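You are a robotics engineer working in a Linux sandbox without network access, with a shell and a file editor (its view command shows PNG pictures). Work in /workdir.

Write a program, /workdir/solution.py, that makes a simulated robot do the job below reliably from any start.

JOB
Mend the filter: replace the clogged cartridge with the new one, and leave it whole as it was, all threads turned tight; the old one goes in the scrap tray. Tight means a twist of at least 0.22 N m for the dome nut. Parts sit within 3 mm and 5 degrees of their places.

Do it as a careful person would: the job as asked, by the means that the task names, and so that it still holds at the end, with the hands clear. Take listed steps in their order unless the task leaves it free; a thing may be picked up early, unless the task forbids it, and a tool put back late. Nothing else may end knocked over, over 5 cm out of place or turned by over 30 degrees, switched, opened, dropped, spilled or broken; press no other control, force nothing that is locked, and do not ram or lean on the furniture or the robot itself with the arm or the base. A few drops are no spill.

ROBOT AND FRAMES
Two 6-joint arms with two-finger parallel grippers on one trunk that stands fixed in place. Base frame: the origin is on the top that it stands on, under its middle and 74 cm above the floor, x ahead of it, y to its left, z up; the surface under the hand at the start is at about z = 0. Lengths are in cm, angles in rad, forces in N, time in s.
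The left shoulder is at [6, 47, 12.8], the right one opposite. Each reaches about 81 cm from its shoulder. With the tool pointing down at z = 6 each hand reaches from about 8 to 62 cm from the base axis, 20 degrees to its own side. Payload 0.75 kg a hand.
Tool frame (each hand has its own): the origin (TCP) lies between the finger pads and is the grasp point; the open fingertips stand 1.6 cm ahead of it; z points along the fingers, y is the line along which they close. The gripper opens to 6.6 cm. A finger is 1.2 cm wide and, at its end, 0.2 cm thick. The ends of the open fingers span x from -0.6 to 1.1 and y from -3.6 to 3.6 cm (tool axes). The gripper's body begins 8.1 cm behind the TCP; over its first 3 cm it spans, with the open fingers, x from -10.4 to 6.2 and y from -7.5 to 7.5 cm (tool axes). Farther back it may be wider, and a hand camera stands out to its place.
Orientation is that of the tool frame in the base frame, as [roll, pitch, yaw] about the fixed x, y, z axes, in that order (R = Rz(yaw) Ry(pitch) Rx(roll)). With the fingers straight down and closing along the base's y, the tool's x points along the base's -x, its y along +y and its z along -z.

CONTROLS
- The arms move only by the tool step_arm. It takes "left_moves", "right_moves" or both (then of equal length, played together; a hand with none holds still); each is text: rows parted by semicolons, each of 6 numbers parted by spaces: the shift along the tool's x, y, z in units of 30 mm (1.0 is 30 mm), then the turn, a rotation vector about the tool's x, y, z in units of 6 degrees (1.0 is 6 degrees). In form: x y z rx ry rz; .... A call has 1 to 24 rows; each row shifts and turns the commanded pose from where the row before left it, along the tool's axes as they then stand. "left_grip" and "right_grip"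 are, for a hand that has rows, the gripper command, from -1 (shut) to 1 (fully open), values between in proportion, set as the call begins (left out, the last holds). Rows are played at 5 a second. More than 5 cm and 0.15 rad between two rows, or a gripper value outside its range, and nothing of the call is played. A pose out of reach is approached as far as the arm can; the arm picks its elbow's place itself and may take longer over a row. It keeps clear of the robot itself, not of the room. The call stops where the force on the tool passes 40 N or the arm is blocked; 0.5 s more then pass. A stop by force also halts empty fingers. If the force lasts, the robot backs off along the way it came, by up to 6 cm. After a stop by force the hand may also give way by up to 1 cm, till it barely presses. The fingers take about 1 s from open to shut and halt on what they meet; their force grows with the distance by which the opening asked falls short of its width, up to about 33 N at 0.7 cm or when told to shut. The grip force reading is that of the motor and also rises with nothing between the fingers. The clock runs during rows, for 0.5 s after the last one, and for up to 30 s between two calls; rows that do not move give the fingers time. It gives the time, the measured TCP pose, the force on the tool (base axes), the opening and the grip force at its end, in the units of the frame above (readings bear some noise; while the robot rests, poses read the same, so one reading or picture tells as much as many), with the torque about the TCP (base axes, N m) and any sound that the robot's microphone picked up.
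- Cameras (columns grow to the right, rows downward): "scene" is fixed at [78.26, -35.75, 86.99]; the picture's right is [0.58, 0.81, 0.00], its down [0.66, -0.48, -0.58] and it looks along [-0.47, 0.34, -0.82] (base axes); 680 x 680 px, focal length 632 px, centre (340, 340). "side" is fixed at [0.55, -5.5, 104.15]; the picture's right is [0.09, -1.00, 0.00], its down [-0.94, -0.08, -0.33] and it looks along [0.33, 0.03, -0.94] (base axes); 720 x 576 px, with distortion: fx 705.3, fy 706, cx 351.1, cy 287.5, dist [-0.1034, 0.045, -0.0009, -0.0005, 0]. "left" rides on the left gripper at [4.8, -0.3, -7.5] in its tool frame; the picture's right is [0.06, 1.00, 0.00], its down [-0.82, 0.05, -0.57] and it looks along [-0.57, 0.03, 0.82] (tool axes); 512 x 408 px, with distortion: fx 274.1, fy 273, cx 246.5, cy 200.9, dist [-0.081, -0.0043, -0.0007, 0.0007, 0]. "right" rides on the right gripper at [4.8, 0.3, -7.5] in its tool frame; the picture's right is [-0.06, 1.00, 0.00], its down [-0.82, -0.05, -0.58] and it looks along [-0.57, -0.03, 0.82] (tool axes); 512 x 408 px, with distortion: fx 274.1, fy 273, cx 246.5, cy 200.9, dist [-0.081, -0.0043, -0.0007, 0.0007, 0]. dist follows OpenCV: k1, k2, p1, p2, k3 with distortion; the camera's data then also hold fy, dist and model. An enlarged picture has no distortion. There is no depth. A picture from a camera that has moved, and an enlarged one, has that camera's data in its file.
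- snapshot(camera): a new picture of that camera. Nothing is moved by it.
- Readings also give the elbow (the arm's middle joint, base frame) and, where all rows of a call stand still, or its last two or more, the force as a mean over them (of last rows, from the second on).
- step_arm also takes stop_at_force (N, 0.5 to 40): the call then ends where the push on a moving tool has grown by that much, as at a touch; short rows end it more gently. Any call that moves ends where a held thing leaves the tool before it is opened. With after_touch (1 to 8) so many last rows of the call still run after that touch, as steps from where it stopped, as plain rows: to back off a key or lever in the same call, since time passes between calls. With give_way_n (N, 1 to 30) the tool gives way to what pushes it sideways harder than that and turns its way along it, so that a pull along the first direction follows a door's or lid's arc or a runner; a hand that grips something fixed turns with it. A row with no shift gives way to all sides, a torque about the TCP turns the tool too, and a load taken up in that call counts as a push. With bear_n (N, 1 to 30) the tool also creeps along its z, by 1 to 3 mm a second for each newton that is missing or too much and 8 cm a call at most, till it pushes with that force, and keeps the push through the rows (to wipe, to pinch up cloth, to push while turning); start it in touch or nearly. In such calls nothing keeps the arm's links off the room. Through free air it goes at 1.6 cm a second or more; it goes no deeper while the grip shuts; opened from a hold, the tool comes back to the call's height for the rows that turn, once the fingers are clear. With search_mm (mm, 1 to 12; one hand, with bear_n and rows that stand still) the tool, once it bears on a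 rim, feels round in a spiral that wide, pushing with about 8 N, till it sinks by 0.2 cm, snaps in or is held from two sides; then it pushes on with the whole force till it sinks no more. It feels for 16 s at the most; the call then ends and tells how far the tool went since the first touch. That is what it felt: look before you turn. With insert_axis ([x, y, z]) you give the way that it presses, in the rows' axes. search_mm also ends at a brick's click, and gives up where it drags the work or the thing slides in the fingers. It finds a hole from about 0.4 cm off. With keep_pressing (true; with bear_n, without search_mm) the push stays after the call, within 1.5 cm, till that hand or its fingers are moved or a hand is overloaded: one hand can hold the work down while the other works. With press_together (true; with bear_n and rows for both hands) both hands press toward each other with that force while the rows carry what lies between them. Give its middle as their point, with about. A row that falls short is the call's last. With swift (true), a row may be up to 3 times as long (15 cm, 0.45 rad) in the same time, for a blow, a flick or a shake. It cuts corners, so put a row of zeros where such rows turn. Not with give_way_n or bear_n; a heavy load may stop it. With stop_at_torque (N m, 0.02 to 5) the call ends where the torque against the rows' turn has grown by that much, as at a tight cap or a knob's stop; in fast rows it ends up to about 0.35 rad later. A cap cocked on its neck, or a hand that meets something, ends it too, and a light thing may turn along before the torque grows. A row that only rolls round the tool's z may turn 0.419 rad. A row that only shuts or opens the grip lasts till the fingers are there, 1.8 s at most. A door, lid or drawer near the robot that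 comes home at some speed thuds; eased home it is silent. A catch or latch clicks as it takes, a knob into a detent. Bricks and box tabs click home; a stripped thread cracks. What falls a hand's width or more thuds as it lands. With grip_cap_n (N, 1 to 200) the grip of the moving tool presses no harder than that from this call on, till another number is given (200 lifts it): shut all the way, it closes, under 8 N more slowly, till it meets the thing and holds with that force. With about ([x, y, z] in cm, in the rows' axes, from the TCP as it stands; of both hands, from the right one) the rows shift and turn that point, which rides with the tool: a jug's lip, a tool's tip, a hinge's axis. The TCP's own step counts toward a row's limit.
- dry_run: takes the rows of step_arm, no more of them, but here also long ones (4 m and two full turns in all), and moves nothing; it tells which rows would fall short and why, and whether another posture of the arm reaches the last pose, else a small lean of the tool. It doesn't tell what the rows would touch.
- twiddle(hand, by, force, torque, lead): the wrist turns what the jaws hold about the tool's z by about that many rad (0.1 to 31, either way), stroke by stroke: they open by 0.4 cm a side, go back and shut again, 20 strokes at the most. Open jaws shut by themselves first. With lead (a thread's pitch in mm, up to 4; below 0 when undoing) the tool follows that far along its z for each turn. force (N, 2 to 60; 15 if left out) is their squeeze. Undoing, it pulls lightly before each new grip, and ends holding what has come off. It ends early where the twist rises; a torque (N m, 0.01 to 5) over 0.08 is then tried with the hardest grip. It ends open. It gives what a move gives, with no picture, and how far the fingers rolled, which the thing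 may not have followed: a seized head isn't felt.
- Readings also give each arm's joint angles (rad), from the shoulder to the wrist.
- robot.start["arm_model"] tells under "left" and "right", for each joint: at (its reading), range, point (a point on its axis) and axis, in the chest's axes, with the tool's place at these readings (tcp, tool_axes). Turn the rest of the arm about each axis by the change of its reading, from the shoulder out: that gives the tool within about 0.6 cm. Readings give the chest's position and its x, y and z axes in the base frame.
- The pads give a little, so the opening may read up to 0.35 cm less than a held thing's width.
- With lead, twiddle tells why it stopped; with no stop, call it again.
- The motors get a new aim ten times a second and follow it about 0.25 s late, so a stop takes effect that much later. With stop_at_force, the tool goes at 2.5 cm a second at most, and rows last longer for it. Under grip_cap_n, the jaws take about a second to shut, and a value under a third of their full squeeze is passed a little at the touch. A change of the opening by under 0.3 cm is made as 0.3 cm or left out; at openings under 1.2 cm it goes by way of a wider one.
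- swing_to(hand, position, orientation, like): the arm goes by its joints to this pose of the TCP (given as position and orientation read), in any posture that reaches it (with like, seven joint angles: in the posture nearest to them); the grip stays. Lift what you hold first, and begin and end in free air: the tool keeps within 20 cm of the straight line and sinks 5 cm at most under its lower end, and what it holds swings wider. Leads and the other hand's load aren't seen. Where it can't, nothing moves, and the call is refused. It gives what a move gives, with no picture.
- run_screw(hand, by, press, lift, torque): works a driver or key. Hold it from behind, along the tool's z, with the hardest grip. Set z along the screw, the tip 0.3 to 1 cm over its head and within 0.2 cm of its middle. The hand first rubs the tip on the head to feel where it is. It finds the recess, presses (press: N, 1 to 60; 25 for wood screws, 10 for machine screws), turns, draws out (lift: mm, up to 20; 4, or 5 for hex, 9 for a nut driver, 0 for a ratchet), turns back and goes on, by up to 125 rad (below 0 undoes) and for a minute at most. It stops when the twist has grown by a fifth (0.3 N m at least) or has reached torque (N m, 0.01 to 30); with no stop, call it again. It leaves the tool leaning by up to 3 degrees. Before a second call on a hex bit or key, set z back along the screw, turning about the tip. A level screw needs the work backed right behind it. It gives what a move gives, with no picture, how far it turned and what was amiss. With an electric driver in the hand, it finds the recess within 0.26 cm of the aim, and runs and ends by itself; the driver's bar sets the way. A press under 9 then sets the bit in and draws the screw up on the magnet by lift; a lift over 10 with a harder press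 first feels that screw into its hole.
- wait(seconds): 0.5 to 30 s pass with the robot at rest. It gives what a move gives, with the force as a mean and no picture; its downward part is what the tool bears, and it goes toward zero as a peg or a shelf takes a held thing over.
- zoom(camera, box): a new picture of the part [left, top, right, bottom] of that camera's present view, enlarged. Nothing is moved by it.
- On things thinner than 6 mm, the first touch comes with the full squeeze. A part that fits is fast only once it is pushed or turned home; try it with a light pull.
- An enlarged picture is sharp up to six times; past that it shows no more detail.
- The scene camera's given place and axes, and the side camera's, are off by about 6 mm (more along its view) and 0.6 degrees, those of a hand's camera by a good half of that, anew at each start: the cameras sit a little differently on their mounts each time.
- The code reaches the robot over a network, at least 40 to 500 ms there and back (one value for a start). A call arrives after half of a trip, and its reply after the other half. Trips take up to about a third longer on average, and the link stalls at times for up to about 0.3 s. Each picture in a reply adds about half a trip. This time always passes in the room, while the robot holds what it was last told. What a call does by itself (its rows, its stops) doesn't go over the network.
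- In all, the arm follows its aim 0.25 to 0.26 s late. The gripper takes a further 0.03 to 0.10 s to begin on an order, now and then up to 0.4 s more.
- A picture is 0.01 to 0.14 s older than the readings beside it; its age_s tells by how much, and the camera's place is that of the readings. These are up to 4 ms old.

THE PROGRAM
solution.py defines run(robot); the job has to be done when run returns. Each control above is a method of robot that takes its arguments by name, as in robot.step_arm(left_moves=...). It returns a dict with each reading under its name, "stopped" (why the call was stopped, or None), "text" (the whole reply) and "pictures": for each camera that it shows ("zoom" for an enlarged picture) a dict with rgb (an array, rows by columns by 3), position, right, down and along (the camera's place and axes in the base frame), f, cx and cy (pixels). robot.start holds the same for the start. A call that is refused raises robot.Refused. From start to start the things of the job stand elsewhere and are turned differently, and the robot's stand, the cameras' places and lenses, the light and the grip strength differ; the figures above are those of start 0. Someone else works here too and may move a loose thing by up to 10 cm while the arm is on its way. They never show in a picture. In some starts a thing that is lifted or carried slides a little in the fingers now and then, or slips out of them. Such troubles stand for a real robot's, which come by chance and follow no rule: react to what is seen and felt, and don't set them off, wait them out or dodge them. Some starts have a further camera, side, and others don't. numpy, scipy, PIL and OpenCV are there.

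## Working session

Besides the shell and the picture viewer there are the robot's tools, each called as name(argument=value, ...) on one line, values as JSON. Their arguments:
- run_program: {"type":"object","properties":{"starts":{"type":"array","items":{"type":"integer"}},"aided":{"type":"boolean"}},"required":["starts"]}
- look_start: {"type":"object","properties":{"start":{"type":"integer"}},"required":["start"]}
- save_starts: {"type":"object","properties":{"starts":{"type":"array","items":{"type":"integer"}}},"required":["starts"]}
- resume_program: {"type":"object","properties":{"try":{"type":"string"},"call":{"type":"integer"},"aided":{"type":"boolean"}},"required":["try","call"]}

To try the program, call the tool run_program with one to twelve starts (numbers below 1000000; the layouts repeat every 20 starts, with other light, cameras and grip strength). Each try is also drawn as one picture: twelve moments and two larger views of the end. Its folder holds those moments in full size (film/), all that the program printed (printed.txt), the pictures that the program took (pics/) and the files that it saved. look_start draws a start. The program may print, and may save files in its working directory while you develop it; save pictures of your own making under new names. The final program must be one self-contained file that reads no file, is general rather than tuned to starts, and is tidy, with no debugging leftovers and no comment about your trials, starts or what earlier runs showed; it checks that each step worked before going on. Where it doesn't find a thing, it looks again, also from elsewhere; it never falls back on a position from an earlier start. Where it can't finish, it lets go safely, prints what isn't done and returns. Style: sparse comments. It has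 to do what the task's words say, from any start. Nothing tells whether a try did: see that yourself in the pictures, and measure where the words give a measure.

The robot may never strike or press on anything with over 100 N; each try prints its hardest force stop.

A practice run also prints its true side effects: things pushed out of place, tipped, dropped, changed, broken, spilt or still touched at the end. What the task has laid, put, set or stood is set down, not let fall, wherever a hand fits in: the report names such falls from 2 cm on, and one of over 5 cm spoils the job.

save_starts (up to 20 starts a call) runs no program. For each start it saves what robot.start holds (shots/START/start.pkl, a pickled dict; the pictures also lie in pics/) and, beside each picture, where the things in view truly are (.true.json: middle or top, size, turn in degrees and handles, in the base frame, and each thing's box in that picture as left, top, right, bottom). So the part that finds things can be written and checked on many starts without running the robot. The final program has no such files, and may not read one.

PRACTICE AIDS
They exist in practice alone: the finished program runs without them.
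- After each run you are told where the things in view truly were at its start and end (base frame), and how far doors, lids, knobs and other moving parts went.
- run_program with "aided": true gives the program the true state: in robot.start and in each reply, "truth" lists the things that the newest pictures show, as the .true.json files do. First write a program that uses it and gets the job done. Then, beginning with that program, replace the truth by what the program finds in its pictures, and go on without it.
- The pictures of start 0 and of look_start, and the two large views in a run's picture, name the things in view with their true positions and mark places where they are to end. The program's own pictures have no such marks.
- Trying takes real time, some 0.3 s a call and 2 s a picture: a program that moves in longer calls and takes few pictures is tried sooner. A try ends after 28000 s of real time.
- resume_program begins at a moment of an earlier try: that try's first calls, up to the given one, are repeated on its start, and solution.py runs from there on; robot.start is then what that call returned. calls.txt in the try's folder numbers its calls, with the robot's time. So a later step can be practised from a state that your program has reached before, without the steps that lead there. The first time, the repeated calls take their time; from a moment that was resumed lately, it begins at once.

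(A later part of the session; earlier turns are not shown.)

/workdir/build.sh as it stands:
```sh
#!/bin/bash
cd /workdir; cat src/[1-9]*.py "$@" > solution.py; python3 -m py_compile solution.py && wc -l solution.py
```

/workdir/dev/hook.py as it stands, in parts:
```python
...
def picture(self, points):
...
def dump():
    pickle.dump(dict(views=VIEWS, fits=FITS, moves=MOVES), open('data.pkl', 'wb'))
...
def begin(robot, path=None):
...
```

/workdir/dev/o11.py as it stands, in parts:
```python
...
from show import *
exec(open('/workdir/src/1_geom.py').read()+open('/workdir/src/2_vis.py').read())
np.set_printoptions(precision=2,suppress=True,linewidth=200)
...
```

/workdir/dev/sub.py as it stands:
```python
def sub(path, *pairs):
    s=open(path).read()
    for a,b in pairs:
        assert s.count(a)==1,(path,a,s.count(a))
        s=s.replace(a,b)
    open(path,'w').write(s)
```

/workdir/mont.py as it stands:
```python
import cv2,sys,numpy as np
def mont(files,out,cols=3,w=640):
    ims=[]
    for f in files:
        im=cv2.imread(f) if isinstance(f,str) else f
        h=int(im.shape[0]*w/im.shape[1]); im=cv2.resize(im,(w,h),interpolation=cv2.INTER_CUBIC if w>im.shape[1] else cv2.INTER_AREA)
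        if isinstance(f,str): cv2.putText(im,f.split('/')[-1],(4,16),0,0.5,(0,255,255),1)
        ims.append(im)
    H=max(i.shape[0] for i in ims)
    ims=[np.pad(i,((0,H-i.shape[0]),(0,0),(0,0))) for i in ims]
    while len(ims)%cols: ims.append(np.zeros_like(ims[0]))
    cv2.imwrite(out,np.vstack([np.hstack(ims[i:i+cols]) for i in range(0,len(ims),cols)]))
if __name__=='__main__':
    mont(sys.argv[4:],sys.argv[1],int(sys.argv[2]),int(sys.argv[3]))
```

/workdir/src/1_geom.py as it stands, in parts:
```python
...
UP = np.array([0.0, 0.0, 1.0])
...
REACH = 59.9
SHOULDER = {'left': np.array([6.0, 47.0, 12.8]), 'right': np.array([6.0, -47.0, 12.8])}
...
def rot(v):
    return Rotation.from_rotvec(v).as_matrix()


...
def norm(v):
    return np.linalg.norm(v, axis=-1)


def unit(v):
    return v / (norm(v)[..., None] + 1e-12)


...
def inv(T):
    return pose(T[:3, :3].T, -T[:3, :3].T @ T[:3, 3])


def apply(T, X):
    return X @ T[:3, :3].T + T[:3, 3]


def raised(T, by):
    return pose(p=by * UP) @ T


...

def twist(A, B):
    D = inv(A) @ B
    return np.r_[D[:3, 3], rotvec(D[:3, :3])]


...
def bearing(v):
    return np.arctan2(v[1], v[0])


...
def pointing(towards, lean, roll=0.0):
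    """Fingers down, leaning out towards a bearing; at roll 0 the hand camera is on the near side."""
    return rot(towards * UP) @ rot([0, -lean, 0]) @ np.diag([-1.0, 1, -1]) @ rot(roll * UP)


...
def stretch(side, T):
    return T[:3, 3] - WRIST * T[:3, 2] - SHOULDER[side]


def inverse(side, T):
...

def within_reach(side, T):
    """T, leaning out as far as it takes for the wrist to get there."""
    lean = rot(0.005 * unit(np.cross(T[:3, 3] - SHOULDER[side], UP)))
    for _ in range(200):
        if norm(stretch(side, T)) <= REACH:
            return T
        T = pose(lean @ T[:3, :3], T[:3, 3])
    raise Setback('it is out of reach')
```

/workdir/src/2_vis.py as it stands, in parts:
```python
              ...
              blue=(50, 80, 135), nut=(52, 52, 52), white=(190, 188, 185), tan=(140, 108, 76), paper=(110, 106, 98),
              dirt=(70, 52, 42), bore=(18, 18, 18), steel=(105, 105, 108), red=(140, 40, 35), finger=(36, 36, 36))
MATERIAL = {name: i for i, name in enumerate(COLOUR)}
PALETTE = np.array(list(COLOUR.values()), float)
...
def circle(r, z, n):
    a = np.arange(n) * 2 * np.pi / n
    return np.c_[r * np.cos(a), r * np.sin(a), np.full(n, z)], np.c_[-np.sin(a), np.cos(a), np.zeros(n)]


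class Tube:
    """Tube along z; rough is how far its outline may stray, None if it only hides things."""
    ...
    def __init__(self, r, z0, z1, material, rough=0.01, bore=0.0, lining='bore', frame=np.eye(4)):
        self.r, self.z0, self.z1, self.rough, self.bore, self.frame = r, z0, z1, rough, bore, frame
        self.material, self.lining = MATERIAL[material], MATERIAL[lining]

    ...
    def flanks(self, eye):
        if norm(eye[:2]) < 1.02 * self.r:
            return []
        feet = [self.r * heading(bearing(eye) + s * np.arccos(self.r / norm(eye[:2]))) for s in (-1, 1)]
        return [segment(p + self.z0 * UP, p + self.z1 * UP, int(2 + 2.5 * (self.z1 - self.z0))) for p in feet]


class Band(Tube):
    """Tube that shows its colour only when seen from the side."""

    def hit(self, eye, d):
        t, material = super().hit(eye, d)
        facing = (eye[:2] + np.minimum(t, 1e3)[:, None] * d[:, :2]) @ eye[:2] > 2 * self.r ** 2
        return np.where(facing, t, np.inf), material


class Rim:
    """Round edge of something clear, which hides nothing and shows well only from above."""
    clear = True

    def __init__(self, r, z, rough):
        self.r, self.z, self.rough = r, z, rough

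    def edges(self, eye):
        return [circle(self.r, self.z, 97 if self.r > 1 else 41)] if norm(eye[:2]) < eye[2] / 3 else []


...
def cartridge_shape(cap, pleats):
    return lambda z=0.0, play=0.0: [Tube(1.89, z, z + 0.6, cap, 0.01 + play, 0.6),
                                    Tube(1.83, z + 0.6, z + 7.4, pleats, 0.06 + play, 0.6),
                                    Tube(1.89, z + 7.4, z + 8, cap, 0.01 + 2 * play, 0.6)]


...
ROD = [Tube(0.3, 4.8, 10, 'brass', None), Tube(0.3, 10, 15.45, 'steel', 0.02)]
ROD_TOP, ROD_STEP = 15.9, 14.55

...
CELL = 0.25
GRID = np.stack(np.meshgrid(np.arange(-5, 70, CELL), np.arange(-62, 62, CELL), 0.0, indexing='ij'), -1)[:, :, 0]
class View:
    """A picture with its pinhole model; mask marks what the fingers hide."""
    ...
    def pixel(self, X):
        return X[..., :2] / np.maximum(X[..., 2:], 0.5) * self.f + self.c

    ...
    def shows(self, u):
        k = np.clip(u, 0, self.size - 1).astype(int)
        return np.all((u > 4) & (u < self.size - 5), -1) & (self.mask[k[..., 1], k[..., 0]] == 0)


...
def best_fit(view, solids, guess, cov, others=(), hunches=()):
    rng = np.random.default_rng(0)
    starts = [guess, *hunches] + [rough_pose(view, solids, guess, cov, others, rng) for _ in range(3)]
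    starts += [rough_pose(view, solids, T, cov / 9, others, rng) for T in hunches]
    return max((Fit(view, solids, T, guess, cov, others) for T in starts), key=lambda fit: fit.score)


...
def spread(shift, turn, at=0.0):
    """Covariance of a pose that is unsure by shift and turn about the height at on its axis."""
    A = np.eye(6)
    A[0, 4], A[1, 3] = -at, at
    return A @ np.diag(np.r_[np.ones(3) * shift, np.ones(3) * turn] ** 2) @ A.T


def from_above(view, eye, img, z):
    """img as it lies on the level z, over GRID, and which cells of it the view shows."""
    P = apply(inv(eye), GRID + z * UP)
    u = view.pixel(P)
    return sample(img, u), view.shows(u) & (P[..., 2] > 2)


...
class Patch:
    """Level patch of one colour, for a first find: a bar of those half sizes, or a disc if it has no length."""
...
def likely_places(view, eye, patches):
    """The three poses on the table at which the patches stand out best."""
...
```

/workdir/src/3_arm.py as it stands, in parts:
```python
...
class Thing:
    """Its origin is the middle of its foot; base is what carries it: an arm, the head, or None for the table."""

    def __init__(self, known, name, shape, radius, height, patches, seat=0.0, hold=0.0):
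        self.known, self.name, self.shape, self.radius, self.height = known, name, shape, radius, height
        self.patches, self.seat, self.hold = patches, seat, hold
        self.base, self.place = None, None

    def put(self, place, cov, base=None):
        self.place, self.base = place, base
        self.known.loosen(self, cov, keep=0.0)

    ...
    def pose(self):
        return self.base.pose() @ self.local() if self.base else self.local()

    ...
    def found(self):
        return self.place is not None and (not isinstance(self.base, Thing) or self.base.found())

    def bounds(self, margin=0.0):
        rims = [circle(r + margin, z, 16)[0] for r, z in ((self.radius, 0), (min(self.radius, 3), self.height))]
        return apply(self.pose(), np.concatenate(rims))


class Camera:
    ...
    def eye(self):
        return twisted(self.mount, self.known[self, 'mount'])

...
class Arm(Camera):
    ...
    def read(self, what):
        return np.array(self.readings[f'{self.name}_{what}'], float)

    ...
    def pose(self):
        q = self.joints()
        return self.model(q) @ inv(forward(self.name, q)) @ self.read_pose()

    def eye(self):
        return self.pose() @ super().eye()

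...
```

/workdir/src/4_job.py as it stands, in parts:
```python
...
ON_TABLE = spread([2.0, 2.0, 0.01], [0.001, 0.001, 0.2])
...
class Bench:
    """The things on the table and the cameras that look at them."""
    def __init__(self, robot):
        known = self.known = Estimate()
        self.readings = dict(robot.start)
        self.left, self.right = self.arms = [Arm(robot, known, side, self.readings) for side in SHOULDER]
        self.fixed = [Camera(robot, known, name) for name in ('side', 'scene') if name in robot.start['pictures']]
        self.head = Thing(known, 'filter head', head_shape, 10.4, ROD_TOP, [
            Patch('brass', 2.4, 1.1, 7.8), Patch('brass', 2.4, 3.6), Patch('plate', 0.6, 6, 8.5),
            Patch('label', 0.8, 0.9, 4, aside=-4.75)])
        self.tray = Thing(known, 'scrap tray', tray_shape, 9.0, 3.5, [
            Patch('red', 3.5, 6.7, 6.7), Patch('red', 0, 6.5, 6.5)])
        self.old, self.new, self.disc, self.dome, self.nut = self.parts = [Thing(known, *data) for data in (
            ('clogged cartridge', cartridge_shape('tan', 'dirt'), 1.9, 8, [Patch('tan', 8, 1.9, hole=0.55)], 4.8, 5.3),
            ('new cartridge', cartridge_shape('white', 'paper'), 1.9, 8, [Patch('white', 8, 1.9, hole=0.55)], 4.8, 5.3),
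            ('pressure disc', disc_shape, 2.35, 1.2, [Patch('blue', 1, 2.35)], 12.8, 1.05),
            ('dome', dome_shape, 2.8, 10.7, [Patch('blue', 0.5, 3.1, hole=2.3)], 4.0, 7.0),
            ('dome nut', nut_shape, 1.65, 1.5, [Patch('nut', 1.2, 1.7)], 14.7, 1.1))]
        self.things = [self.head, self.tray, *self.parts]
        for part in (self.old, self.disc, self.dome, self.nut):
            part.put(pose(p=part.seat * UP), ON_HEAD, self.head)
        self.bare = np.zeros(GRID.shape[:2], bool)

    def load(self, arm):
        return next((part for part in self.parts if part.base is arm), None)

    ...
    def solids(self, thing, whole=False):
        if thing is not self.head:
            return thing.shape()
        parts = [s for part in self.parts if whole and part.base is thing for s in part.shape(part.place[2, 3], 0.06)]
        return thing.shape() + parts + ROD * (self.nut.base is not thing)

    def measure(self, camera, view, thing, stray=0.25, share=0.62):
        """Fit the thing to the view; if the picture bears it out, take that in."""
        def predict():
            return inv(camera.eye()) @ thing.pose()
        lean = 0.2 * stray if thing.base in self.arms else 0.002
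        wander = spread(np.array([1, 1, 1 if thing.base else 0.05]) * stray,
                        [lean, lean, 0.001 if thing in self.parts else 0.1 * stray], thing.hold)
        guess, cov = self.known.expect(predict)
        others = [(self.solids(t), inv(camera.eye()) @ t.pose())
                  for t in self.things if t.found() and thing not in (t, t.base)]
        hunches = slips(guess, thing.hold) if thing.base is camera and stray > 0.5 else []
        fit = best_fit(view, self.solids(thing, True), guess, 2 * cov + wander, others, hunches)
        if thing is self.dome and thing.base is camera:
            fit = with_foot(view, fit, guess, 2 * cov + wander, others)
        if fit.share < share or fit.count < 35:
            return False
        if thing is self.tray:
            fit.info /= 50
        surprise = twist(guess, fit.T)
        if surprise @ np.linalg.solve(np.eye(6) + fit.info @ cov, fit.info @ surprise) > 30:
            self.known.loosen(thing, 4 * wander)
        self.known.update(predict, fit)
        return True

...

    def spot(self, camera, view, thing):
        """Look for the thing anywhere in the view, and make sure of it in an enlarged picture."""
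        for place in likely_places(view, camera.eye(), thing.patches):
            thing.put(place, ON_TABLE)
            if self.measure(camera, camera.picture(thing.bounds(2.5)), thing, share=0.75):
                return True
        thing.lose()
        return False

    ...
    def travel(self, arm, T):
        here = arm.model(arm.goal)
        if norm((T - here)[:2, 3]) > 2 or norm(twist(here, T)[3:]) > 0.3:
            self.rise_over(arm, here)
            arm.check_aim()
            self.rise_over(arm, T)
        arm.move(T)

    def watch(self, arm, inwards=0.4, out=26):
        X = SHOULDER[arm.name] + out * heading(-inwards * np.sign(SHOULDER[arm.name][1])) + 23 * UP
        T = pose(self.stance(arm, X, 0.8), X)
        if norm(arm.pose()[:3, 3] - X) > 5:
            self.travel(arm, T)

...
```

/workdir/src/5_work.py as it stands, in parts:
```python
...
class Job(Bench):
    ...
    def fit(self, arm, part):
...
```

run_program(starts=[102,104,107,110,113,115], aided=true)

```text
start 102: the program ran to its end; ended at 353 s after 203 calls; force stops 0; side effects: wf old was dropped, not set down; picture: runs/030_start102/film.png
truly, at the start (base frame, cm): filter head middle [29.3, 1.9, 8.0], turned -89.0 degrees; new cartridge middle [26.6, 25.5, 4.0], turned -94.0 degrees; pressure disc middle [29.3, 1.9, 13.4], turned -89.0 degrees; filter dome middle [29.3, 1.9, 9.4], turned -89.0 degrees; dome nut middle [29.3, 1.9, 15.4], turned -89.0 degrees; clogged cartridge middle [29.3, 1.9, 8.8], turned -89.0 degrees; scrap top [29.6, -16.9, 0.4], turned -83.0 degrees; scrap tray middle [29.6, -16.9, 1.8], turned -83.0 degrees; filter leaflet middle [51.1, 30.9, 13.3], turned -84.0 degrees
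truly, at the end (base frame, cm): filter head middle [29.4, 1.9, 8.0], turned -89.0 degrees; new cartridge middle [9.7, 10.4, 1.9], turned -76.0 degrees; pressure disc middle [43.5, -33.5, 0.6], turned -61.0 degrees; filter dome middle [9.6, -16.3, 5.4], turned -69.0 degrees; dome nut middle [26.9, 15.1, 0.8], turned 24.0 degrees; clogged cartridge middle [38.7, -30.6, 1.9], turned 137.0 degrees; scrap top [29.6, -16.9, 0.4], turned -83.0 degrees; filter leaflet middle [51.1, 30.9, 13.3], turned -84.0 degrees; scrap tray middle [29.6, -16.9, 1.8], turned -83.0 degrees
.8, 8.0], 'yaw': -76.0, 'tilt': 90, 'foot_top_z': [-0.8, 4.6]}
CHECKPOINT dropped call 161 t 327.3

start 104: the program ran to its end; ended at 410 s after 213 calls; force stops 0; side effects: wf old was dropped, not set down; picture: runs/030_start104/film.png
truly, at the start (base frame, cm): filter head middle [36.7, 3.1, 8.0], turned -76.0 degrees; new cartridge middle [32.9, 20.2, 4.0], turned -99.0 degrees; pressure disc middle [36.7, 3.1, 13.4], turned -76.0 degrees; filter dome middle [36.7, 3.1, 9.4], turned -76.0 degrees; dome nut middle [36.7, 3.1, 15.4], turned -76.0 degrees; clogged cartridge middle [36.7, 3.1, 8.8], turned -76.0 degrees; scrap top [31.9, -23.0, 0.4], turned -93.0 degrees; scrap tray middle [31.9, -23.0, 1.8], turned -93.0 degrees; filter leaflet middle [59.6, 29.0, 13.3], turned -92.0 degrees
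truly, at the end (base frame, cm): filter head middle [36.7, 3.2, 8.0], turned -75.0 degrees; new cartridge middle [9.8, 13.1, 1.9], turned -106.0 degrees; pressure disc middle [12.7, -20.5, 0.6], turned 0.0 degrees; filter dome middle [18.7, -8.1, 5.4], turned -61.0 degrees; dome nut middle [32.3, 12.0, 1.0], turned 3.0 degrees; clogged cartridge middle [55.0, -45.0, 1.9], turned 170.0 degrees; scrap top [31.9, -23.0, 0.4], turned -93.0 degrees; scrap tray middle [31.9, -23.0, 1.8], turned -93.0 degrees; filter leaflet middle [59.6, 29.0, 13.3], turned -92.0 degrees
8, 8.0], 'yaw': -106.0, 'tilt': 90, 'foot_top_z': [-0.5, 4.3]}
CHECKPOINT dropped call 171 t 374.9

start 107: the program ran to its end; ended at 380 s after 206 calls; force stops 0; side effects: wf old was dropped, not set down; picture: runs/030_start107/film.png
truly, at the start (base frame, cm): filter head middle [37.7, 5.6, 8.0], turned -69.0 degrees; new cartridge middle [32.5, 23.4, 4.0], turned -68.0 degrees; pressure disc middle [37.7, 5.6, 13.4], turned -69.0 degrees; filter dome middle [37.7, 5.6, 9.4], turned -69.0 degrees; dome nut middle [37.7, 5.6, 15.4], turned -69.0 degrees; clogged cartridge middle [37.7, 5.6, 8.8], turned -69.0 degrees; scrap top [31.1, -22.6, 0.4], turned -82.0 degrees; scrap tray middle [31.1, -22.6, 1.8], turned -82.0 degrees; filter leaflet middle [58.5, 30.6, 13.3], turned -89.0 degrees
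truly, at the end (base frame, cm): filter head middle [37.7, 5.6, 8.0], turned -69.0 degrees; new cartridge middle [20.2, 29.7, 1.9], turned -129.0 degrees; pressure disc middle [23.1, 14.2, 0.6], turned -52.0 degrees; filter dome middle [18.8, 1.8, 5.4], turned -89.0 degrees; dome nut middle [33.6, 14.4, 1.0], turned 43.0 degrees; clogged cartridge middle [12.2, -4.7, 1.9], turned -124.0 degrees; scrap top [31.1, -22.6, 0.4], turned -82.0 degrees; scrap tray middle [31.1, -22.6, 1.8], turned -82.0 degrees; filter leaflet middle [58.5, 30.6, 13.3], turned -89.0 degrees
8, 8.0], 'yaw': -129.0, 'tilt': 90, 'foot_top_z': [-0.7, 4.5]}
CHECKPOINT dropped call 164 t 347.2

start 110: the program ran to its end; ended at 331 s after 169 calls; force stops 0; side effects: wf old was dropped, not set down; picture: runs/030_start110/film.png
truly, at the start (base frame, cm): filter head middle [26.9, 12.8, 8.0], turned -86.0 degrees; new cartridge middle [21.7, 27.0, 4.0], turned -101.0 degrees; pressure disc middle [26.9, 12.8, 13.4], turned -86.0 degrees; filter dome middle [26.9, 12.8, 9.4], turned -86.0 degrees; dome nut middle [26.9, 12.8, 15.4], turned -86.0 degrees; clogged cartridge middle [26.9, 12.8, 8.8], turned -86.0 degrees; scrap top [23.3, -21.2, 0.4], turned -88.0 degrees; filter leaflet middle [47.8, 30.2, 13.3], turned -95.0 degrees; scrap tray middle [23.3, -21.2, 1.8], turned -88.0 degrees
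truly, at the end (base frame, cm): 
  [-2.3  -0.03  5.57]
DROPPED new cartridge [11. 16.  0.] None
CHECKPOINT dropped call 157 t 312.9

start 113: the program ran to its end; ended at 364 s after 201 calls; force stops 0; side effects: wf old was dropped, not set down; picture: runs/030_start113/film.png
truly, at the start (base frame, cm): filter head middle [19.8, 1.5, 8.0], turned -82.0 degrees; new cartridge middle [15.6, 27.1, 4.0], turned -105.0 degrees; pressure disc middle [19.8, 1.5, 13.4], turned -82.0 degrees; filter dome middle [19.8, 1.5, 9.4], turned -82.0 degrees; dome nut middle [19.8, 1.5, 15.4], turned -82.0 degrees; clogged cartridge middle [19.8, 1.5, 8.8], turned -82.0 degrees; scrap top [21.7, -20.6, 0.4], turned -112.0 degrees; filter leaflet middle [40.7, 35.2, 13.3], turned -86.0 degrees; scrap tray middle [21.7, -20.6, 1.8], turned -112.0 degrees
truly, at the end (base frame, cm): filter head middle [19.8, 1.5, 8.0], turned -82.0 degrees; new cartridge middle [12.3, 21.9, 1.9], turned -52.0 degrees; pressure disc middle [46.9, -30.1, 0.6], turned -134.0 degrees; filter dome middle [48.7, -16.3, 5.4], turned -121.0 degrees; dome nut middle [16.8, 17.2, 0.8], turned 34.0 degrees; clogged cartridge middle [44.8, -35.6, 1.9], turned -73.0 degrees; scrap top [21.7, -20.6, 0.4], turned -112.0 degrees; filter leaflet middle [40.7, 35.2, 13.3], turned -86.0 degrees; scrap tray middle [21.7, -20.6, 1.8], turned -112.0 degrees
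truly, parts that move: brown mailer left inner wall turns from 90 (shut) to 0 (open) degrees: 0 at the start, 0 to 0 on the way, 0 at the end
.8, 8.0], 'yaw': -52.0, 'tilt': 90, 'foot_top_z': [-0.4, 4.2]}
CHECKPOINT dropped call 159 t 335.7

start 115: the program ran to its end; ended at 340 s after 212 calls; force stops 0; side effects: wf old was dropped, not set down; picture: runs/030_start115/film.png
truly, at the start (base frame, cm): filter head middle [36.6, 4.4, 8.0], turned -100.0 degrees; new cartridge middle [31.0, 22.3, 4.0], turned -99.0 degrees; pressure disc middle [36.6, 4.4, 13.4], turned -100.0 degrees; filter dome middle [36.6, 4.4, 9.4], turned -100.0 degrees; dome nut middle [36.6, 4.4, 15.4], turned -100.0 degrees; clogged cartridge middle [36.6, 4.4, 8.8], turned -100.0 degrees; scrap top [38.8, -26.0, 0.4], turned -100.0 degrees; filter leaflet middle [57.8, 26.6, 13.3], turned -94.0 degrees; scrap tray middle [38.8, -26.0, 1.8], turned -100.0 degrees
truly, at the end (base frame, cm): filter head middle [36.6, 4.4, 8.0], turned -100.0 degrees; new cartridge middle [25.4, 24.3, 1.9], turned 174.0 degrees; pressure disc middle [18.6, -0.3, 0.6], turned -83.0 degrees; filter dome middle [26.9, -12.1, 2.8], turned -126.0 degrees; dome nut middle [3.2, 17.4, 0.8], turned 13.0 degrees; clogged cartridge middle [21.0, -14.0, 1.9], turned -121.0 degrees; scrap top [39.7, -26.7, 0.4], turned -105.0 degrees; scrap tray middle [39.7, -26.7, 1.8], turned -105.0 degrees; filter leaflet middle [57.8, 26.6, 13.3], turned -94.0 degrees
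.8, 8.0], 'yaw': 174.0, 'tilt': 90, 'foot_top_z': [-0.5, 4.3]}
CHECKPOINT dropped call 170 t 320.1
```

```bash
cd /workdir && grep -h DROPPED runs/030_start102/printed.txt | head -2; for r in runs/030_*; do echo $r; grep -h "DROPPED\|Setback\|CHECKP" $r/printed.txt | sed -E "s/\{.*'centre': (\[[^]]*\]).*'tilt': ([0-9]+).*/\1 tilt \2/" | cut -c1-120; done
```

```text
DROPPED dome nut [17. 14.  0.] {'name': 'dome nut', 'centre': [26.9, 15.1, 0.8], 'size': [3.4, 3.4, 1.5], 'yaw': 24.0, 'tilt': 0, 'foot_top_z': [0.0, 1.5]}
DROPPED dome [  9. -16.   0.] {'name': 'filter dome', 'centre': [9.6, -16.3, 5.4], 'size': [5.6, 5.6, 10.7], 'yaw': -69.0, 'tilt': 0, 'foot_top_z': [0.0, 10.7]}
runs/030_start102
DROPPED dome nut [17. 14.  0.] [26.9, 15.1, 0.8] tilt 0
DROPPED dome [  9. -16.   0.] [9.6, -16.3, 5.4] tilt 0
DROPPED pressure disc [ 45. -32.   0.] [43.5, -33.5, 0.6] tilt 0
DROPPED clogged cartridge [ 33. -36.   0.] [38.7, -30.6, 1.9] tilt 90
DROPPED new cartridge [15. 12.  0.] [9.7, 10.4, 1.9] tilt 90
CHECKPOINT dropped call 161 t 327.3
runs/030_start104
DROPPED dome nut [23. 14.  0.] [32.3, 12.0, 1.0] tilt 20
DROPPED dome [19. -8.  0.] [18.7, -8.1, 5.4] tilt 0
DROPPED pressure disc [ 15. -16.   0.] [12.7, -20.5, 0.6] tilt 180
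DROPPED clogged cartridge [ 57. -36.   0.] [55.0, -45.0, 1.9] tilt 90
DROPPED new cartridge [21. 10.  0.] [9.8, 13.1, 1.9] tilt 90
CHECKPOINT dropped call 171 t 374.9
runs/030_start107
DROPPED dome nut [23. 16.  0.] [33.6, 14.4, 1.0] tilt 19
DROPPED dome [19.  2.  0.] [18.8, 1.8, 5.4] tilt 0
DROPPED pressure disc [23. 14.  0.] [23.1, 14.2, 0.6] tilt 0
DROPPED clogged cartridge [17. -8.  0.] [12.2, -4.7, 1.9] tilt 90
DROPPED new cartridge [25. 26.  0.] [20.2, 29.7, 1.9] tilt 90
CHECKPOINT dropped call 164 t 347.2
runs/030_start110
DROPPED dome nut [ 9. 18.  0.] [8.2, 22.2, 0.8] tilt 180
DROPPED dome [33. 30.  0.] [34.4, 37.4, 2.8] tilt 90
DROPPED pressure disc [19. -4.  0.] None
DROPPED clogged cartridge [ 51. -18.   0.] None
DROPPED new cartridge [11. 16.  0.] None
CHECKPOINT dropped call 157 t 312.9
runs/030_start113
DROPPED dome nut [ 9. 16.  0.] [16.8, 17.2, 0.8] tilt 0
DROPPED dome [ 49. -16.   0.] [48.7, -16.3, 5.4] tilt 0
DROPPED pressure disc [ 47. -30.   0.] [46.9, -30.1, 0.6] tilt 0
DROPPED clogged cartridge [ 37. -38.   0.] [44.8, -35.6, 1.9] tilt 90
DROPPED new cartridge [ 7. 18.  0.] [12.3, 21.9, 1.9] tilt 90
CHECKPOINT dropped call 159 t 335.7
runs/030_start115
DROPPED dome nut [23. 14.  0.] [3.2, 17.4, 0.8] tilt 0
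DROPPED dome [ 23. -10.   0.] [26.9, -12.1, 2.8] tilt 90
DROPPED pressure disc [19.  0.  0.] [18.6, -0.3, 0.6] tilt 0
DROPPED clogged cartridge [ 15. -10.   0.] [21.0, -14.0, 1.9] tilt 90
DROPPED new cartridge [25. 16.  0.] [25.4, 24.3, 1.9] tilt 90
CHECKPOINT dropped call 170 t 320.1
```

```bash
cd /workdir && python3 - <<'E'
import pickle, cv2, numpy as np
rows=[]
for run,what in (('104','new cartridge'),('115','new cartridge'),('115','clogged cartridge'),('115','dome'),('110','dome'),('110','dome nut'),('107','dome nut')):
    d=pickle.load(open(f'runs/030_start{run}/data.pkl','rb'))
    t=[]
    for i,v in enumerate(d['views']):
        if v.get('what')==what:
            im=cv2.resize(cv2.imdecode(v['pic']['rgb'],1)[...,::-1],(250,200),interpolation=cv2.INTER_AREA).copy()
            cv2.putText(im,f"{run} v{i} {v['cam']}",(3,15),0,0.5,(0,255,255),1); t.append(im)
    t+=[np.zeros((200,250,3),np.uint8)]*(6-len(t)); rows.append(np.hstack(t[:6]))
cv2.imwrite('my/a30.png',np.vstack(rows))
E
```

```text
(no output)
```

View /workdir/my/a30.png

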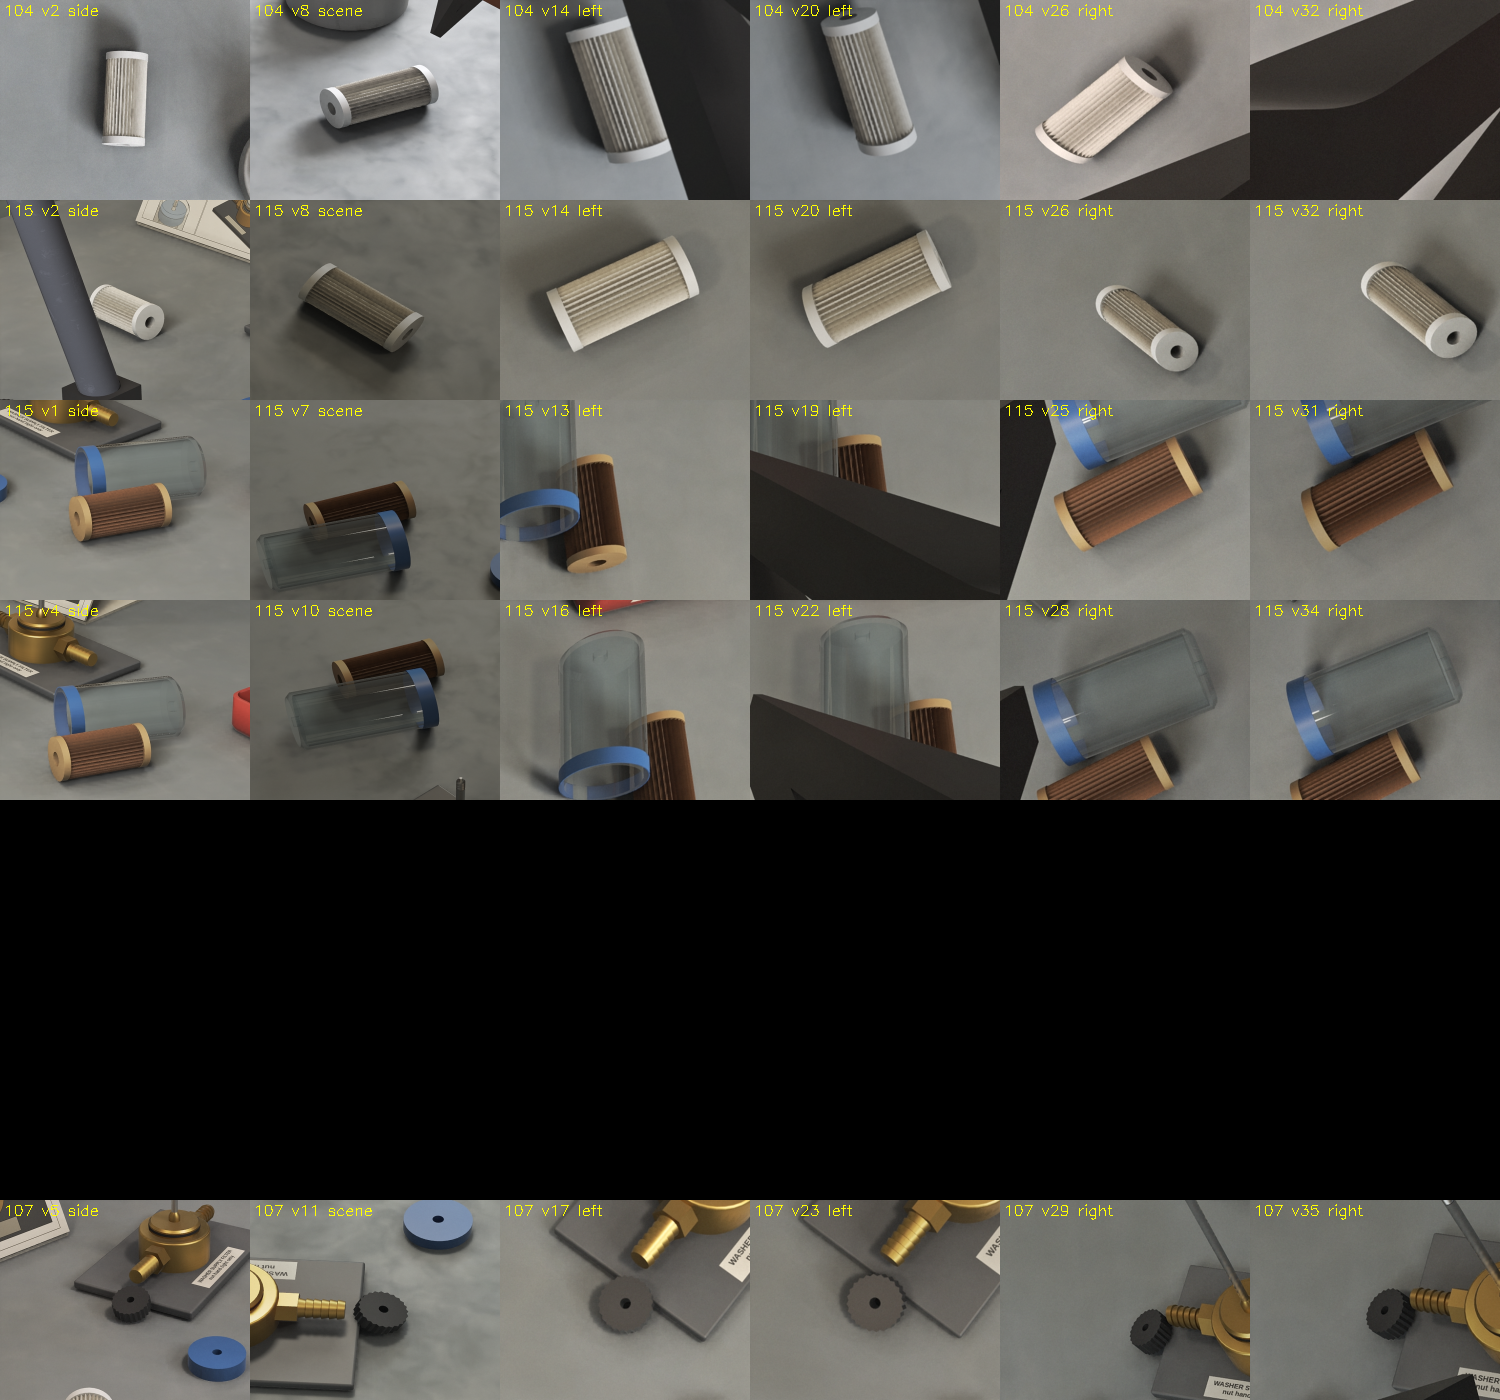

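```bash
cd /workdir && cat > dev/x3.py <<'E'
def run(robot):
    j = begin(robot, '030_start110/dropped'); a = j.left
    try:
        for X, r, what in ((np.array([8.2, 22.2, 0.8]), 2.6, 'dome nut'), (np.array([34.4, 37.4, 2.8]), 8, 'dome')):
            def shot(cam): cam.picture(X + np.r_[np.eye(3), -np.eye(3)] * r); VIEWS[-1]['what'] = what
            for cam in j.fixed: shot(cam)
            if r < 5:
                for lean, z in ((0, 12), (0, 5), (0.5, 5)):
                    j.travel(a, pose(pointing(bearing(X - SHOULDER['left']), lean, 0), X + z * UP - 3 * lean * unit((X - SHOULDER['left']) * [1, 1, 0]))); shot(a)
                j.watch(a)
    finally:
        dump(); print(' ' * 2400)
E
./build.sh dev/hook.py dev/x3.py
```

```text
1380 solution.py
```

resume_program(try="030_start110", call=157, aided=true)

```text
start 110: the program ran to its end; ended at 343 s after 17 calls; force stops 0; side effects: wf old was dropped, not set down; picture: runs/031_start110/film.png
truly, at the start (base frame, cm): filter head middle [26.9, 12.8, 8.0], turned -86.0 degrees; new cartridge middle [21.7, 27.0, 4.0], turned -101.0 degrees; pressure disc middle [26.9, 12.8, 13.4], turned -86.0 degrees; filter dome middle [26.9, 12.8, 9.4], turned -86.0 degrees; dome nut middle [26.9, 12.8, 15.4], turned -86.0 degrees; clogged cartridge middle [26.9, 12.8, 8.8], turned -86.0 degrees; scrap top [23.3, -21.2, 0.4], turned -88.0 degrees; filter leaflet middle [47.8, 30.2, 13.3], turned -95.0 degrees; scrap tray middle [23.3, -21.2, 1.8], turned -88.0 degrees
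truly, at the end (base frame, cm):
```

```bash
cd /workdir && python3 -c "
import pickle; print(len(pickle.load(open('runs/031_start110/data.pkl','rb'))['views']))"; python3 dev/show.py a31 3 400 031_start110 v0-4
```

```text
7
```

View /workdir/my/a31.png

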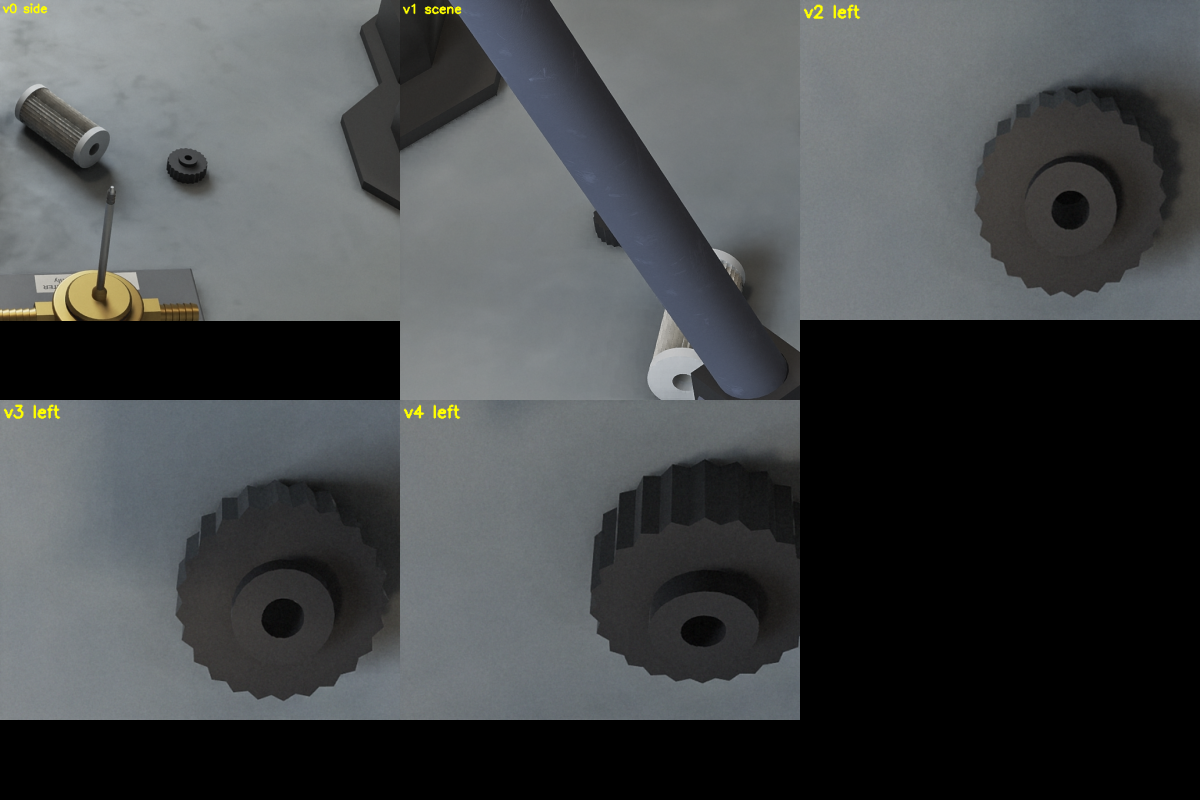

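```bash
cd /workdir && python3 - <<'E'
import sys; sys.path.insert(0,'dev')
from sub import sub
sub('src/1_geom.py',
("""def twist(A, B):
""", """def tipped(angle, at):
    \"\"\"The pose of something tipped over about the height at on its axis.\"\"\"
    return pose(rot([0, angle, 0]), at * UP) @ pose(p=-at * UP)


def twist(A, B):
"""),
("""def within_reach(side, T):
""", """def reachable(side, T):
    return norm(stretch(side, T)) <= REACH and inverse(side, T)[4] < 2.15


def within_reach(side, T):
"""),
("        if norm(stretch(side, T)) <= REACH:\n", "        if reachable(side, T):\n"))
sub('src/2_vis.py',
("""              dirt=(70, 52, 42), bore=(18, 18, 18), steel=(105, 105, 108), red=(140, 40, 35), finger=(36, 36, 36))
""", """              dirt=(70, 52, 42), bore=(18, 18, 18), steel=(105, 105, 108), red=(140, 40, 35), finger=(36, 36, 36),
              boss=(48, 48, 48))
"""),
("np.where(facing, t, np.inf)", "np.where(facing | (eye[2] < self.z0), t, np.inf)"),
('''    """Tube that shows its colour only when seen from the side."""''', '''    """Tube that shows its colour only when seen from the side or from below."""'''),
("""class Rim:
""", """class Glass(Tube):
    \"\"\"Clear tube, which hides nothing and shows only its flanks.\"\"\"
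    clear = True
    edges = Tube.flanks


class Rim:
"""),
("ROD_TOP, ROD_STEP =", "GLASS, BOSS = [Glass(2.8, 1.2, 10.1, 'table', 0.03)], [Tube(0.72, 0, 0.4, 'boss', 0.02, 0.32)]\nROD_TOP, ROD_STEP ="))
sub('src/3_arm.py',
("""    def __init__(self, known, name, shape, radius, height, patches, seat=0.0, hold=0.0):
        self.known, self.name, self.shape, self.radius, self.height = known, name, shape, radius, height
        self.patches, self.seat, self.hold = patches, seat, hold
        self.base, self.place = None, None
""", """    def __init__(self, known, name, shape, radius, height, patches, seat=0.0, hold=0.0, mark=0.0, lying=()):
        \"\"\"seat is its height on the filter, hold where it is gripped, mark the middle of what shows best.\"\"\"
        self.known, self.name, self.shape, self.radius, self.height = known, name, shape, radius, height
        self.seat, self.hold, self.mark = seat, hold, mark
        self.rests = [(pose(), patches), (raised(tipped(np.pi / 2, mark), radius - mark), lying)]
        self.base, self.place, self.fallen = None, None, False
"""))
sub('src/4_job.py',
("""        self.old, self.new, self.disc, self.dome, self.nut = self.parts = [Thing(known, *data) for data in (
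            ('clogged cartridge', cartridge_shape('tan', 'dirt'), 1.9, 8, [Patch('tan', 8, 1.9, hole=0.55)], 4.8, 5.3),
            ('new cartridge', cartridge_shape('white', 'paper'), 1.9, 8, [Patch('white', 8, 1.9, hole=0.55)], 4.8, 5.3),
            ('pressure disc', disc_shape, 2.35, 1.2, [Patch('blue', 1, 2.35)], 12.8, 1.05),
            ('dome', dome_shape, 2.8, 10.7, [Patch('blue', 0.5, 3.1, hole=2.3)], 4.0, 7.0),
            ('dome nut', nut_shape, 1.65, 1.5, [Patch('nut', 1.2, 1.7)], 14.7, 1.1))]
""", """        self.old, self.new = (
            Thing(known, name, cartridge_shape(cap, pleats), 1.9, 8, [Patch(cap, 8, 1.9, hole=0.55)],
                  seat=4.8, hold=5.3, mark=4, lying=[Patch(cap, 1.9, 2, 4.2)])
            for name, cap, pleats in (('clogged cartridge', 'tan', 'dirt'), ('new cartridge', 'white', 'paper')))
        self.disc = Thing(known, 'pressure disc', disc_shape, 2.35, 1.2, [Patch('blue', 1, 2.35)],
                          seat=12.8, hold=1.05, mark=0.6, lying=[Patch('blue', 2.35, 2.4, 1)])
        self.dome = Thing(known, 'dome', dome_shape, 2.8, 10.7, [Patch('blue', 0.5, 3.1, hole=2.3)],
                          seat=4.0, hold=7.0, mark=0.5, lying=[Patch('blue', 4.8, 2.4, 0.8)])
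        self.nut = Thing(known, 'dome nut', nut_shape, 1.65, 1.5, [Patch('nut', 1.2, 1.7)],
                         seat=14.7, hold=1.1, mark=0.95, lying=[Patch('nut', 1.65, 1.7, 0.9)])
        self.parts = [self.old, self.new, self.disc, self.dome, self.nut]
"""),
("""        if thing is not self.head:
            return thing.shape()
""", """        if thing is not self.head:
            return thing.shape() + {self.dome: GLASS, self.nut: BOSS}.get(thing, []) * thing.fallen
"""),
("""    def measure(self, camera""", """    def backdrop(self, camera, thing):
        return [(self.solids(t), inv(camera.eye()) @ t.pose())
                for t in self.things if t.found() and thing not in (t, t.base)]

    def measure(self, camera"""),
("""        lean = 0.2 * stray if thing.base in self.arms else 0.002
        wander = spread(np.array([1, 1, 1 if thing.base else 0.05]) * stray,
""", """        lean = 0.2 * stray if thing.base in self.arms or thing.fallen else 0.002
        wander = spread(np.array([1, 1, 1 if thing.base or thing.fallen else 0.05]) * stray,
"""),
("""        others = [(self.solids(t), inv(camera.eye()) @ t.pose())
                  for t in self.things if t.found() and thing not in (t, t.base)]
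        hunches""", """        others = self.backdrop(camera, thing)
        hunches"""),
("""    def spot(self, camera, view, thing):
        \"\"\"Look for the thing anywhere in the view, and make sure of it in an enlarged picture.\"\"\"
        for place in likely_places(view, camera.eye(), thing.patches):
            thing.put(place, ON_TABLE)
            if self.measure(camera, camera.picture(thing.bounds(2.5)), thing, share=0.75):
                return True
""", """    def examine(self, camera, thing):
        \"\"\"Make sure of a thing whose place is known only roughly; a fallen one may be either way round.\"\"\"
        view = camera.picture(thing.bounds(2.5))
        if thing.fallen:
            cov, others = spread(1.0, [0.2, 0.2, 0.001], thing.mark), self.backdrop(camera, thing)
            seen = inv(camera.eye()) @ thing.pose()
            fits = [best_fit(view, self.solids(thing), seen @ tipped(angle, thing.mark), cov, others)
                    for angle in (0, np.pi)]
            thing.put(camera.eye() @ max(fits, key=lambda fit: fit.score).T, cov)
        return self.measure(camera, view, thing, share=0.75)

    def spot(self, camera, view, thing):
        \"\"\"Look for the thing anywhere in the view.\"\"\"
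        for rest, patches in thing.rests[:1 + thing.fallen]:
            for place in likely_places(view, camera.eye(), patches):
                thing.put(place @ rest, ON_TABLE)
                if self.examine(camera, thing):
                    return True
"""))
E
cat > dev/o12.py <<'E'
"""offline: patches and fits for fallen parts"""
import pickle, sys, glob, time
exec(open('src/1_geom.py').read() + open('src/2_vis.py').read() + open('src/3_arm.py').read() + open('src/4_job.py').read())
np.set_printoptions(precision=2, suppress=True, linewidth=200)
def view_of(v):
    w = View(dict(v['pic'], rgb=cv2.imdecode(v['pic']['rgb'], 1))); w.mask = cv2.imdecode(v['mask'], 0); return w
def bench(run, cp='dropped'):
    st = pickle.load(open(f'runs/{run}/{cp}.pkl', 'rb'))
    class R: start = st['start']
    j = Bench(R); by = {o.name: o for o in j.things + j.arms + j.fixed}
    j.known.x, j.known.P, j.bare = st['x'], st['P'], st['bare']
    j.known.slots = {(by[k] if isinstance(k, str) else (by[k[0]], k[1])): v for k, v in st['slots'].items()}
    for t in j.things: t.base, t.place = by.get(st['things'][t.name][0]), st['things'][t.name][1]
    return j
if __name__ == '__main__':
  for run in sys.argv[1:]:
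    j = bench(run); d = pickle.load(open(f'runs/{run}/data.pkl', 'rb')); res = {}
    for v in d['views']:
        if v['what'] != 'all': continue
        w = view_of(v)
        for p in j.parts:
            t = v['truth'].get({'dome': 'filter dome'}.get(p.name, p.name))
            if not t: res.setdefault(p.name, []).append('  ?  '); continue
            rest, patches = p.rests[t['tilt'] == 90]; out = '  -  '
            if not w.shows(w.pixel(apply(inv(v['eye']), np.array(t['centre'])))): out = ' hid '
            for i, T in enumerate(likely_places(w, v['eye'], patches)):
                e = min(norm(apply(T @ rest @ tipped(a, p.mark), p.height / 2 * UP) - t['centre']) for a in (0, np.pi))
                if e < 4: out = '%d:%.1f' % (i, e) + ('/%d' % (np.degrees(bearing(T[:3, 0])) % 180) if t['tilt'] == 90 else ''); break
            res.setdefault(p.name, []).append(out); res[p.name, 't'] = t['tilt']
    for p in j.parts: print(run[-3:], '%-18s %3s' % (p.name, res.get((p.name, 't'))), ' '.join('%-10s' % r for r in res[p.name]))
E
python3 dev/o12.py 030_start102 030_start104 030_start107 030_start113 030_start115
```

```text
102 clogged cartridge   90 0:2.5/45    hid       1:0.2/29   0:0.2/45   0:0.7/45   1:1.6/59  
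102 new cartridge       90   -          -          -          -          -          -       
102 pressure disc        0 0:1.6       hid       0:0.7      0:0.4        -          -       
102 dome                 0 0:1.3      1:0.2      0:0.1        -          -          -       
102 dome nut             0   -          -        0:0.4      0:0.2      1:0.7        -       
104 clogged cartridge   90 0:0.5/75   0:1.5/75    hid       0:1.8/75   0:0.4/75   0:0.4/89  
104 new cartridge       90   -          -          -          -        0:0.7/165    -       
104 pressure disc      180 0:0.5      0:0.7      0:0.7      0:0.8      0:0.4      0:0.3     
104 dome                 0   -        0:0.8      1:0.6        -          -          -       
104 dome nut            19   -          -          -          -          -          -       
107 clogged cartridge   90 0:3.3/135  1:2.9/15     -          -          -        0:0.6/149 
107 new cartridge       90   -          -          -          -          -          -       
107 pressure disc        0 0:0.7      0:1.6      0:0.2      0:0.2      0:0.8      0:1.2     
107 dome                 0 0:0.9      0:1.4        -          -          -          -       
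107 dome nut            19   -        0:1.1        -          -        1:0.4      1:0.2     
113 clogged cartridge   90 0:2.9/15    hid       1:0.9/59   0:1.3/15   0:1.6/15     -       
113 new cartridge       90   -          -          -          -          -          -       
113 pressure disc        0 1:3.6       hid       1:0.7      1:0.4      0:0.4        -       
113 dome                 0   -        0:1.4      2:0.3      1:0.1      0:0.4      0:0.1     
113 dome nut             0   -          -        2:0.2        -        0:2.0        -       
115 clogged cartridge   90 2:3.8/45   0:1.2/135  0:0.8/135    -        0:0.5/149  0:0.4/149 
115 new cartridge       90   -          -          -          -          -          -       
115 pressure disc        0 0:1.9      0:1.7        -        0:1.0      0:1.2      0:1.0     
115 dome                90 0:2.9/135  0:1.4/135  0:1.1/150    -        1:0.4/150  1:0.6/150 
115 dome nut             0 0:1.7        -          -        2:2.4      2:0.7        -       
```

```bash
cd /workdir && cat > dev/o13.py <<'E'
import sys; A = sys.argv[1:]; sys.argv = sys.argv[:1]; exec(open('dev/o12.py').read())
rows = []
for run, name in zip(A[::2], A[1::2]):
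    j = bench(run); d = pickle.load(open(f'runs/{run}/data.pkl', 'rb')); p = getattr(j, name); t = []
    for v in d['views']:
        if v['what'] != 'all': continue
        w = view_of(v); tr = v['truth'].get({'dome': 'filter dome'}.get(p.name, p.name)); rest, patches = p.rests[tr['tilt'] == 90]
        img, shown = from_above(w, v['eye'], w.img, patches[0].z); img = (img * shown[..., None]).astype(np.uint8)[..., ::-1].copy()
        img[cv2.morphologyEx(j.bare.astype(np.uint8), cv2.MORPH_GRADIENT, np.ones((3, 3))) > 0] = (255, 255, 0)
        k = lambda X: tuple(((np.array(X[:2]) - GRID[0, 0, :2]) / CELL).astype(int)[::-1].tolist())
        cv2.circle(img, k(tr['centre']), 22, (0, 255, 0), 1)
        for T in likely_places(w, v['eye'], patches): cv2.circle(img, k(T[:3, 3]), 12, (0, 0, 255), 2)
        t.append(img[::-1, ::-1])
    rows += [np.hstack(t[:3]), np.hstack(t[3:6])]
cv2.imwrite('my/a32.png', np.vstack(rows))
E
python3 dev/o13.py 030_start115 new 030_start102 new
```

```text
(no output)
```

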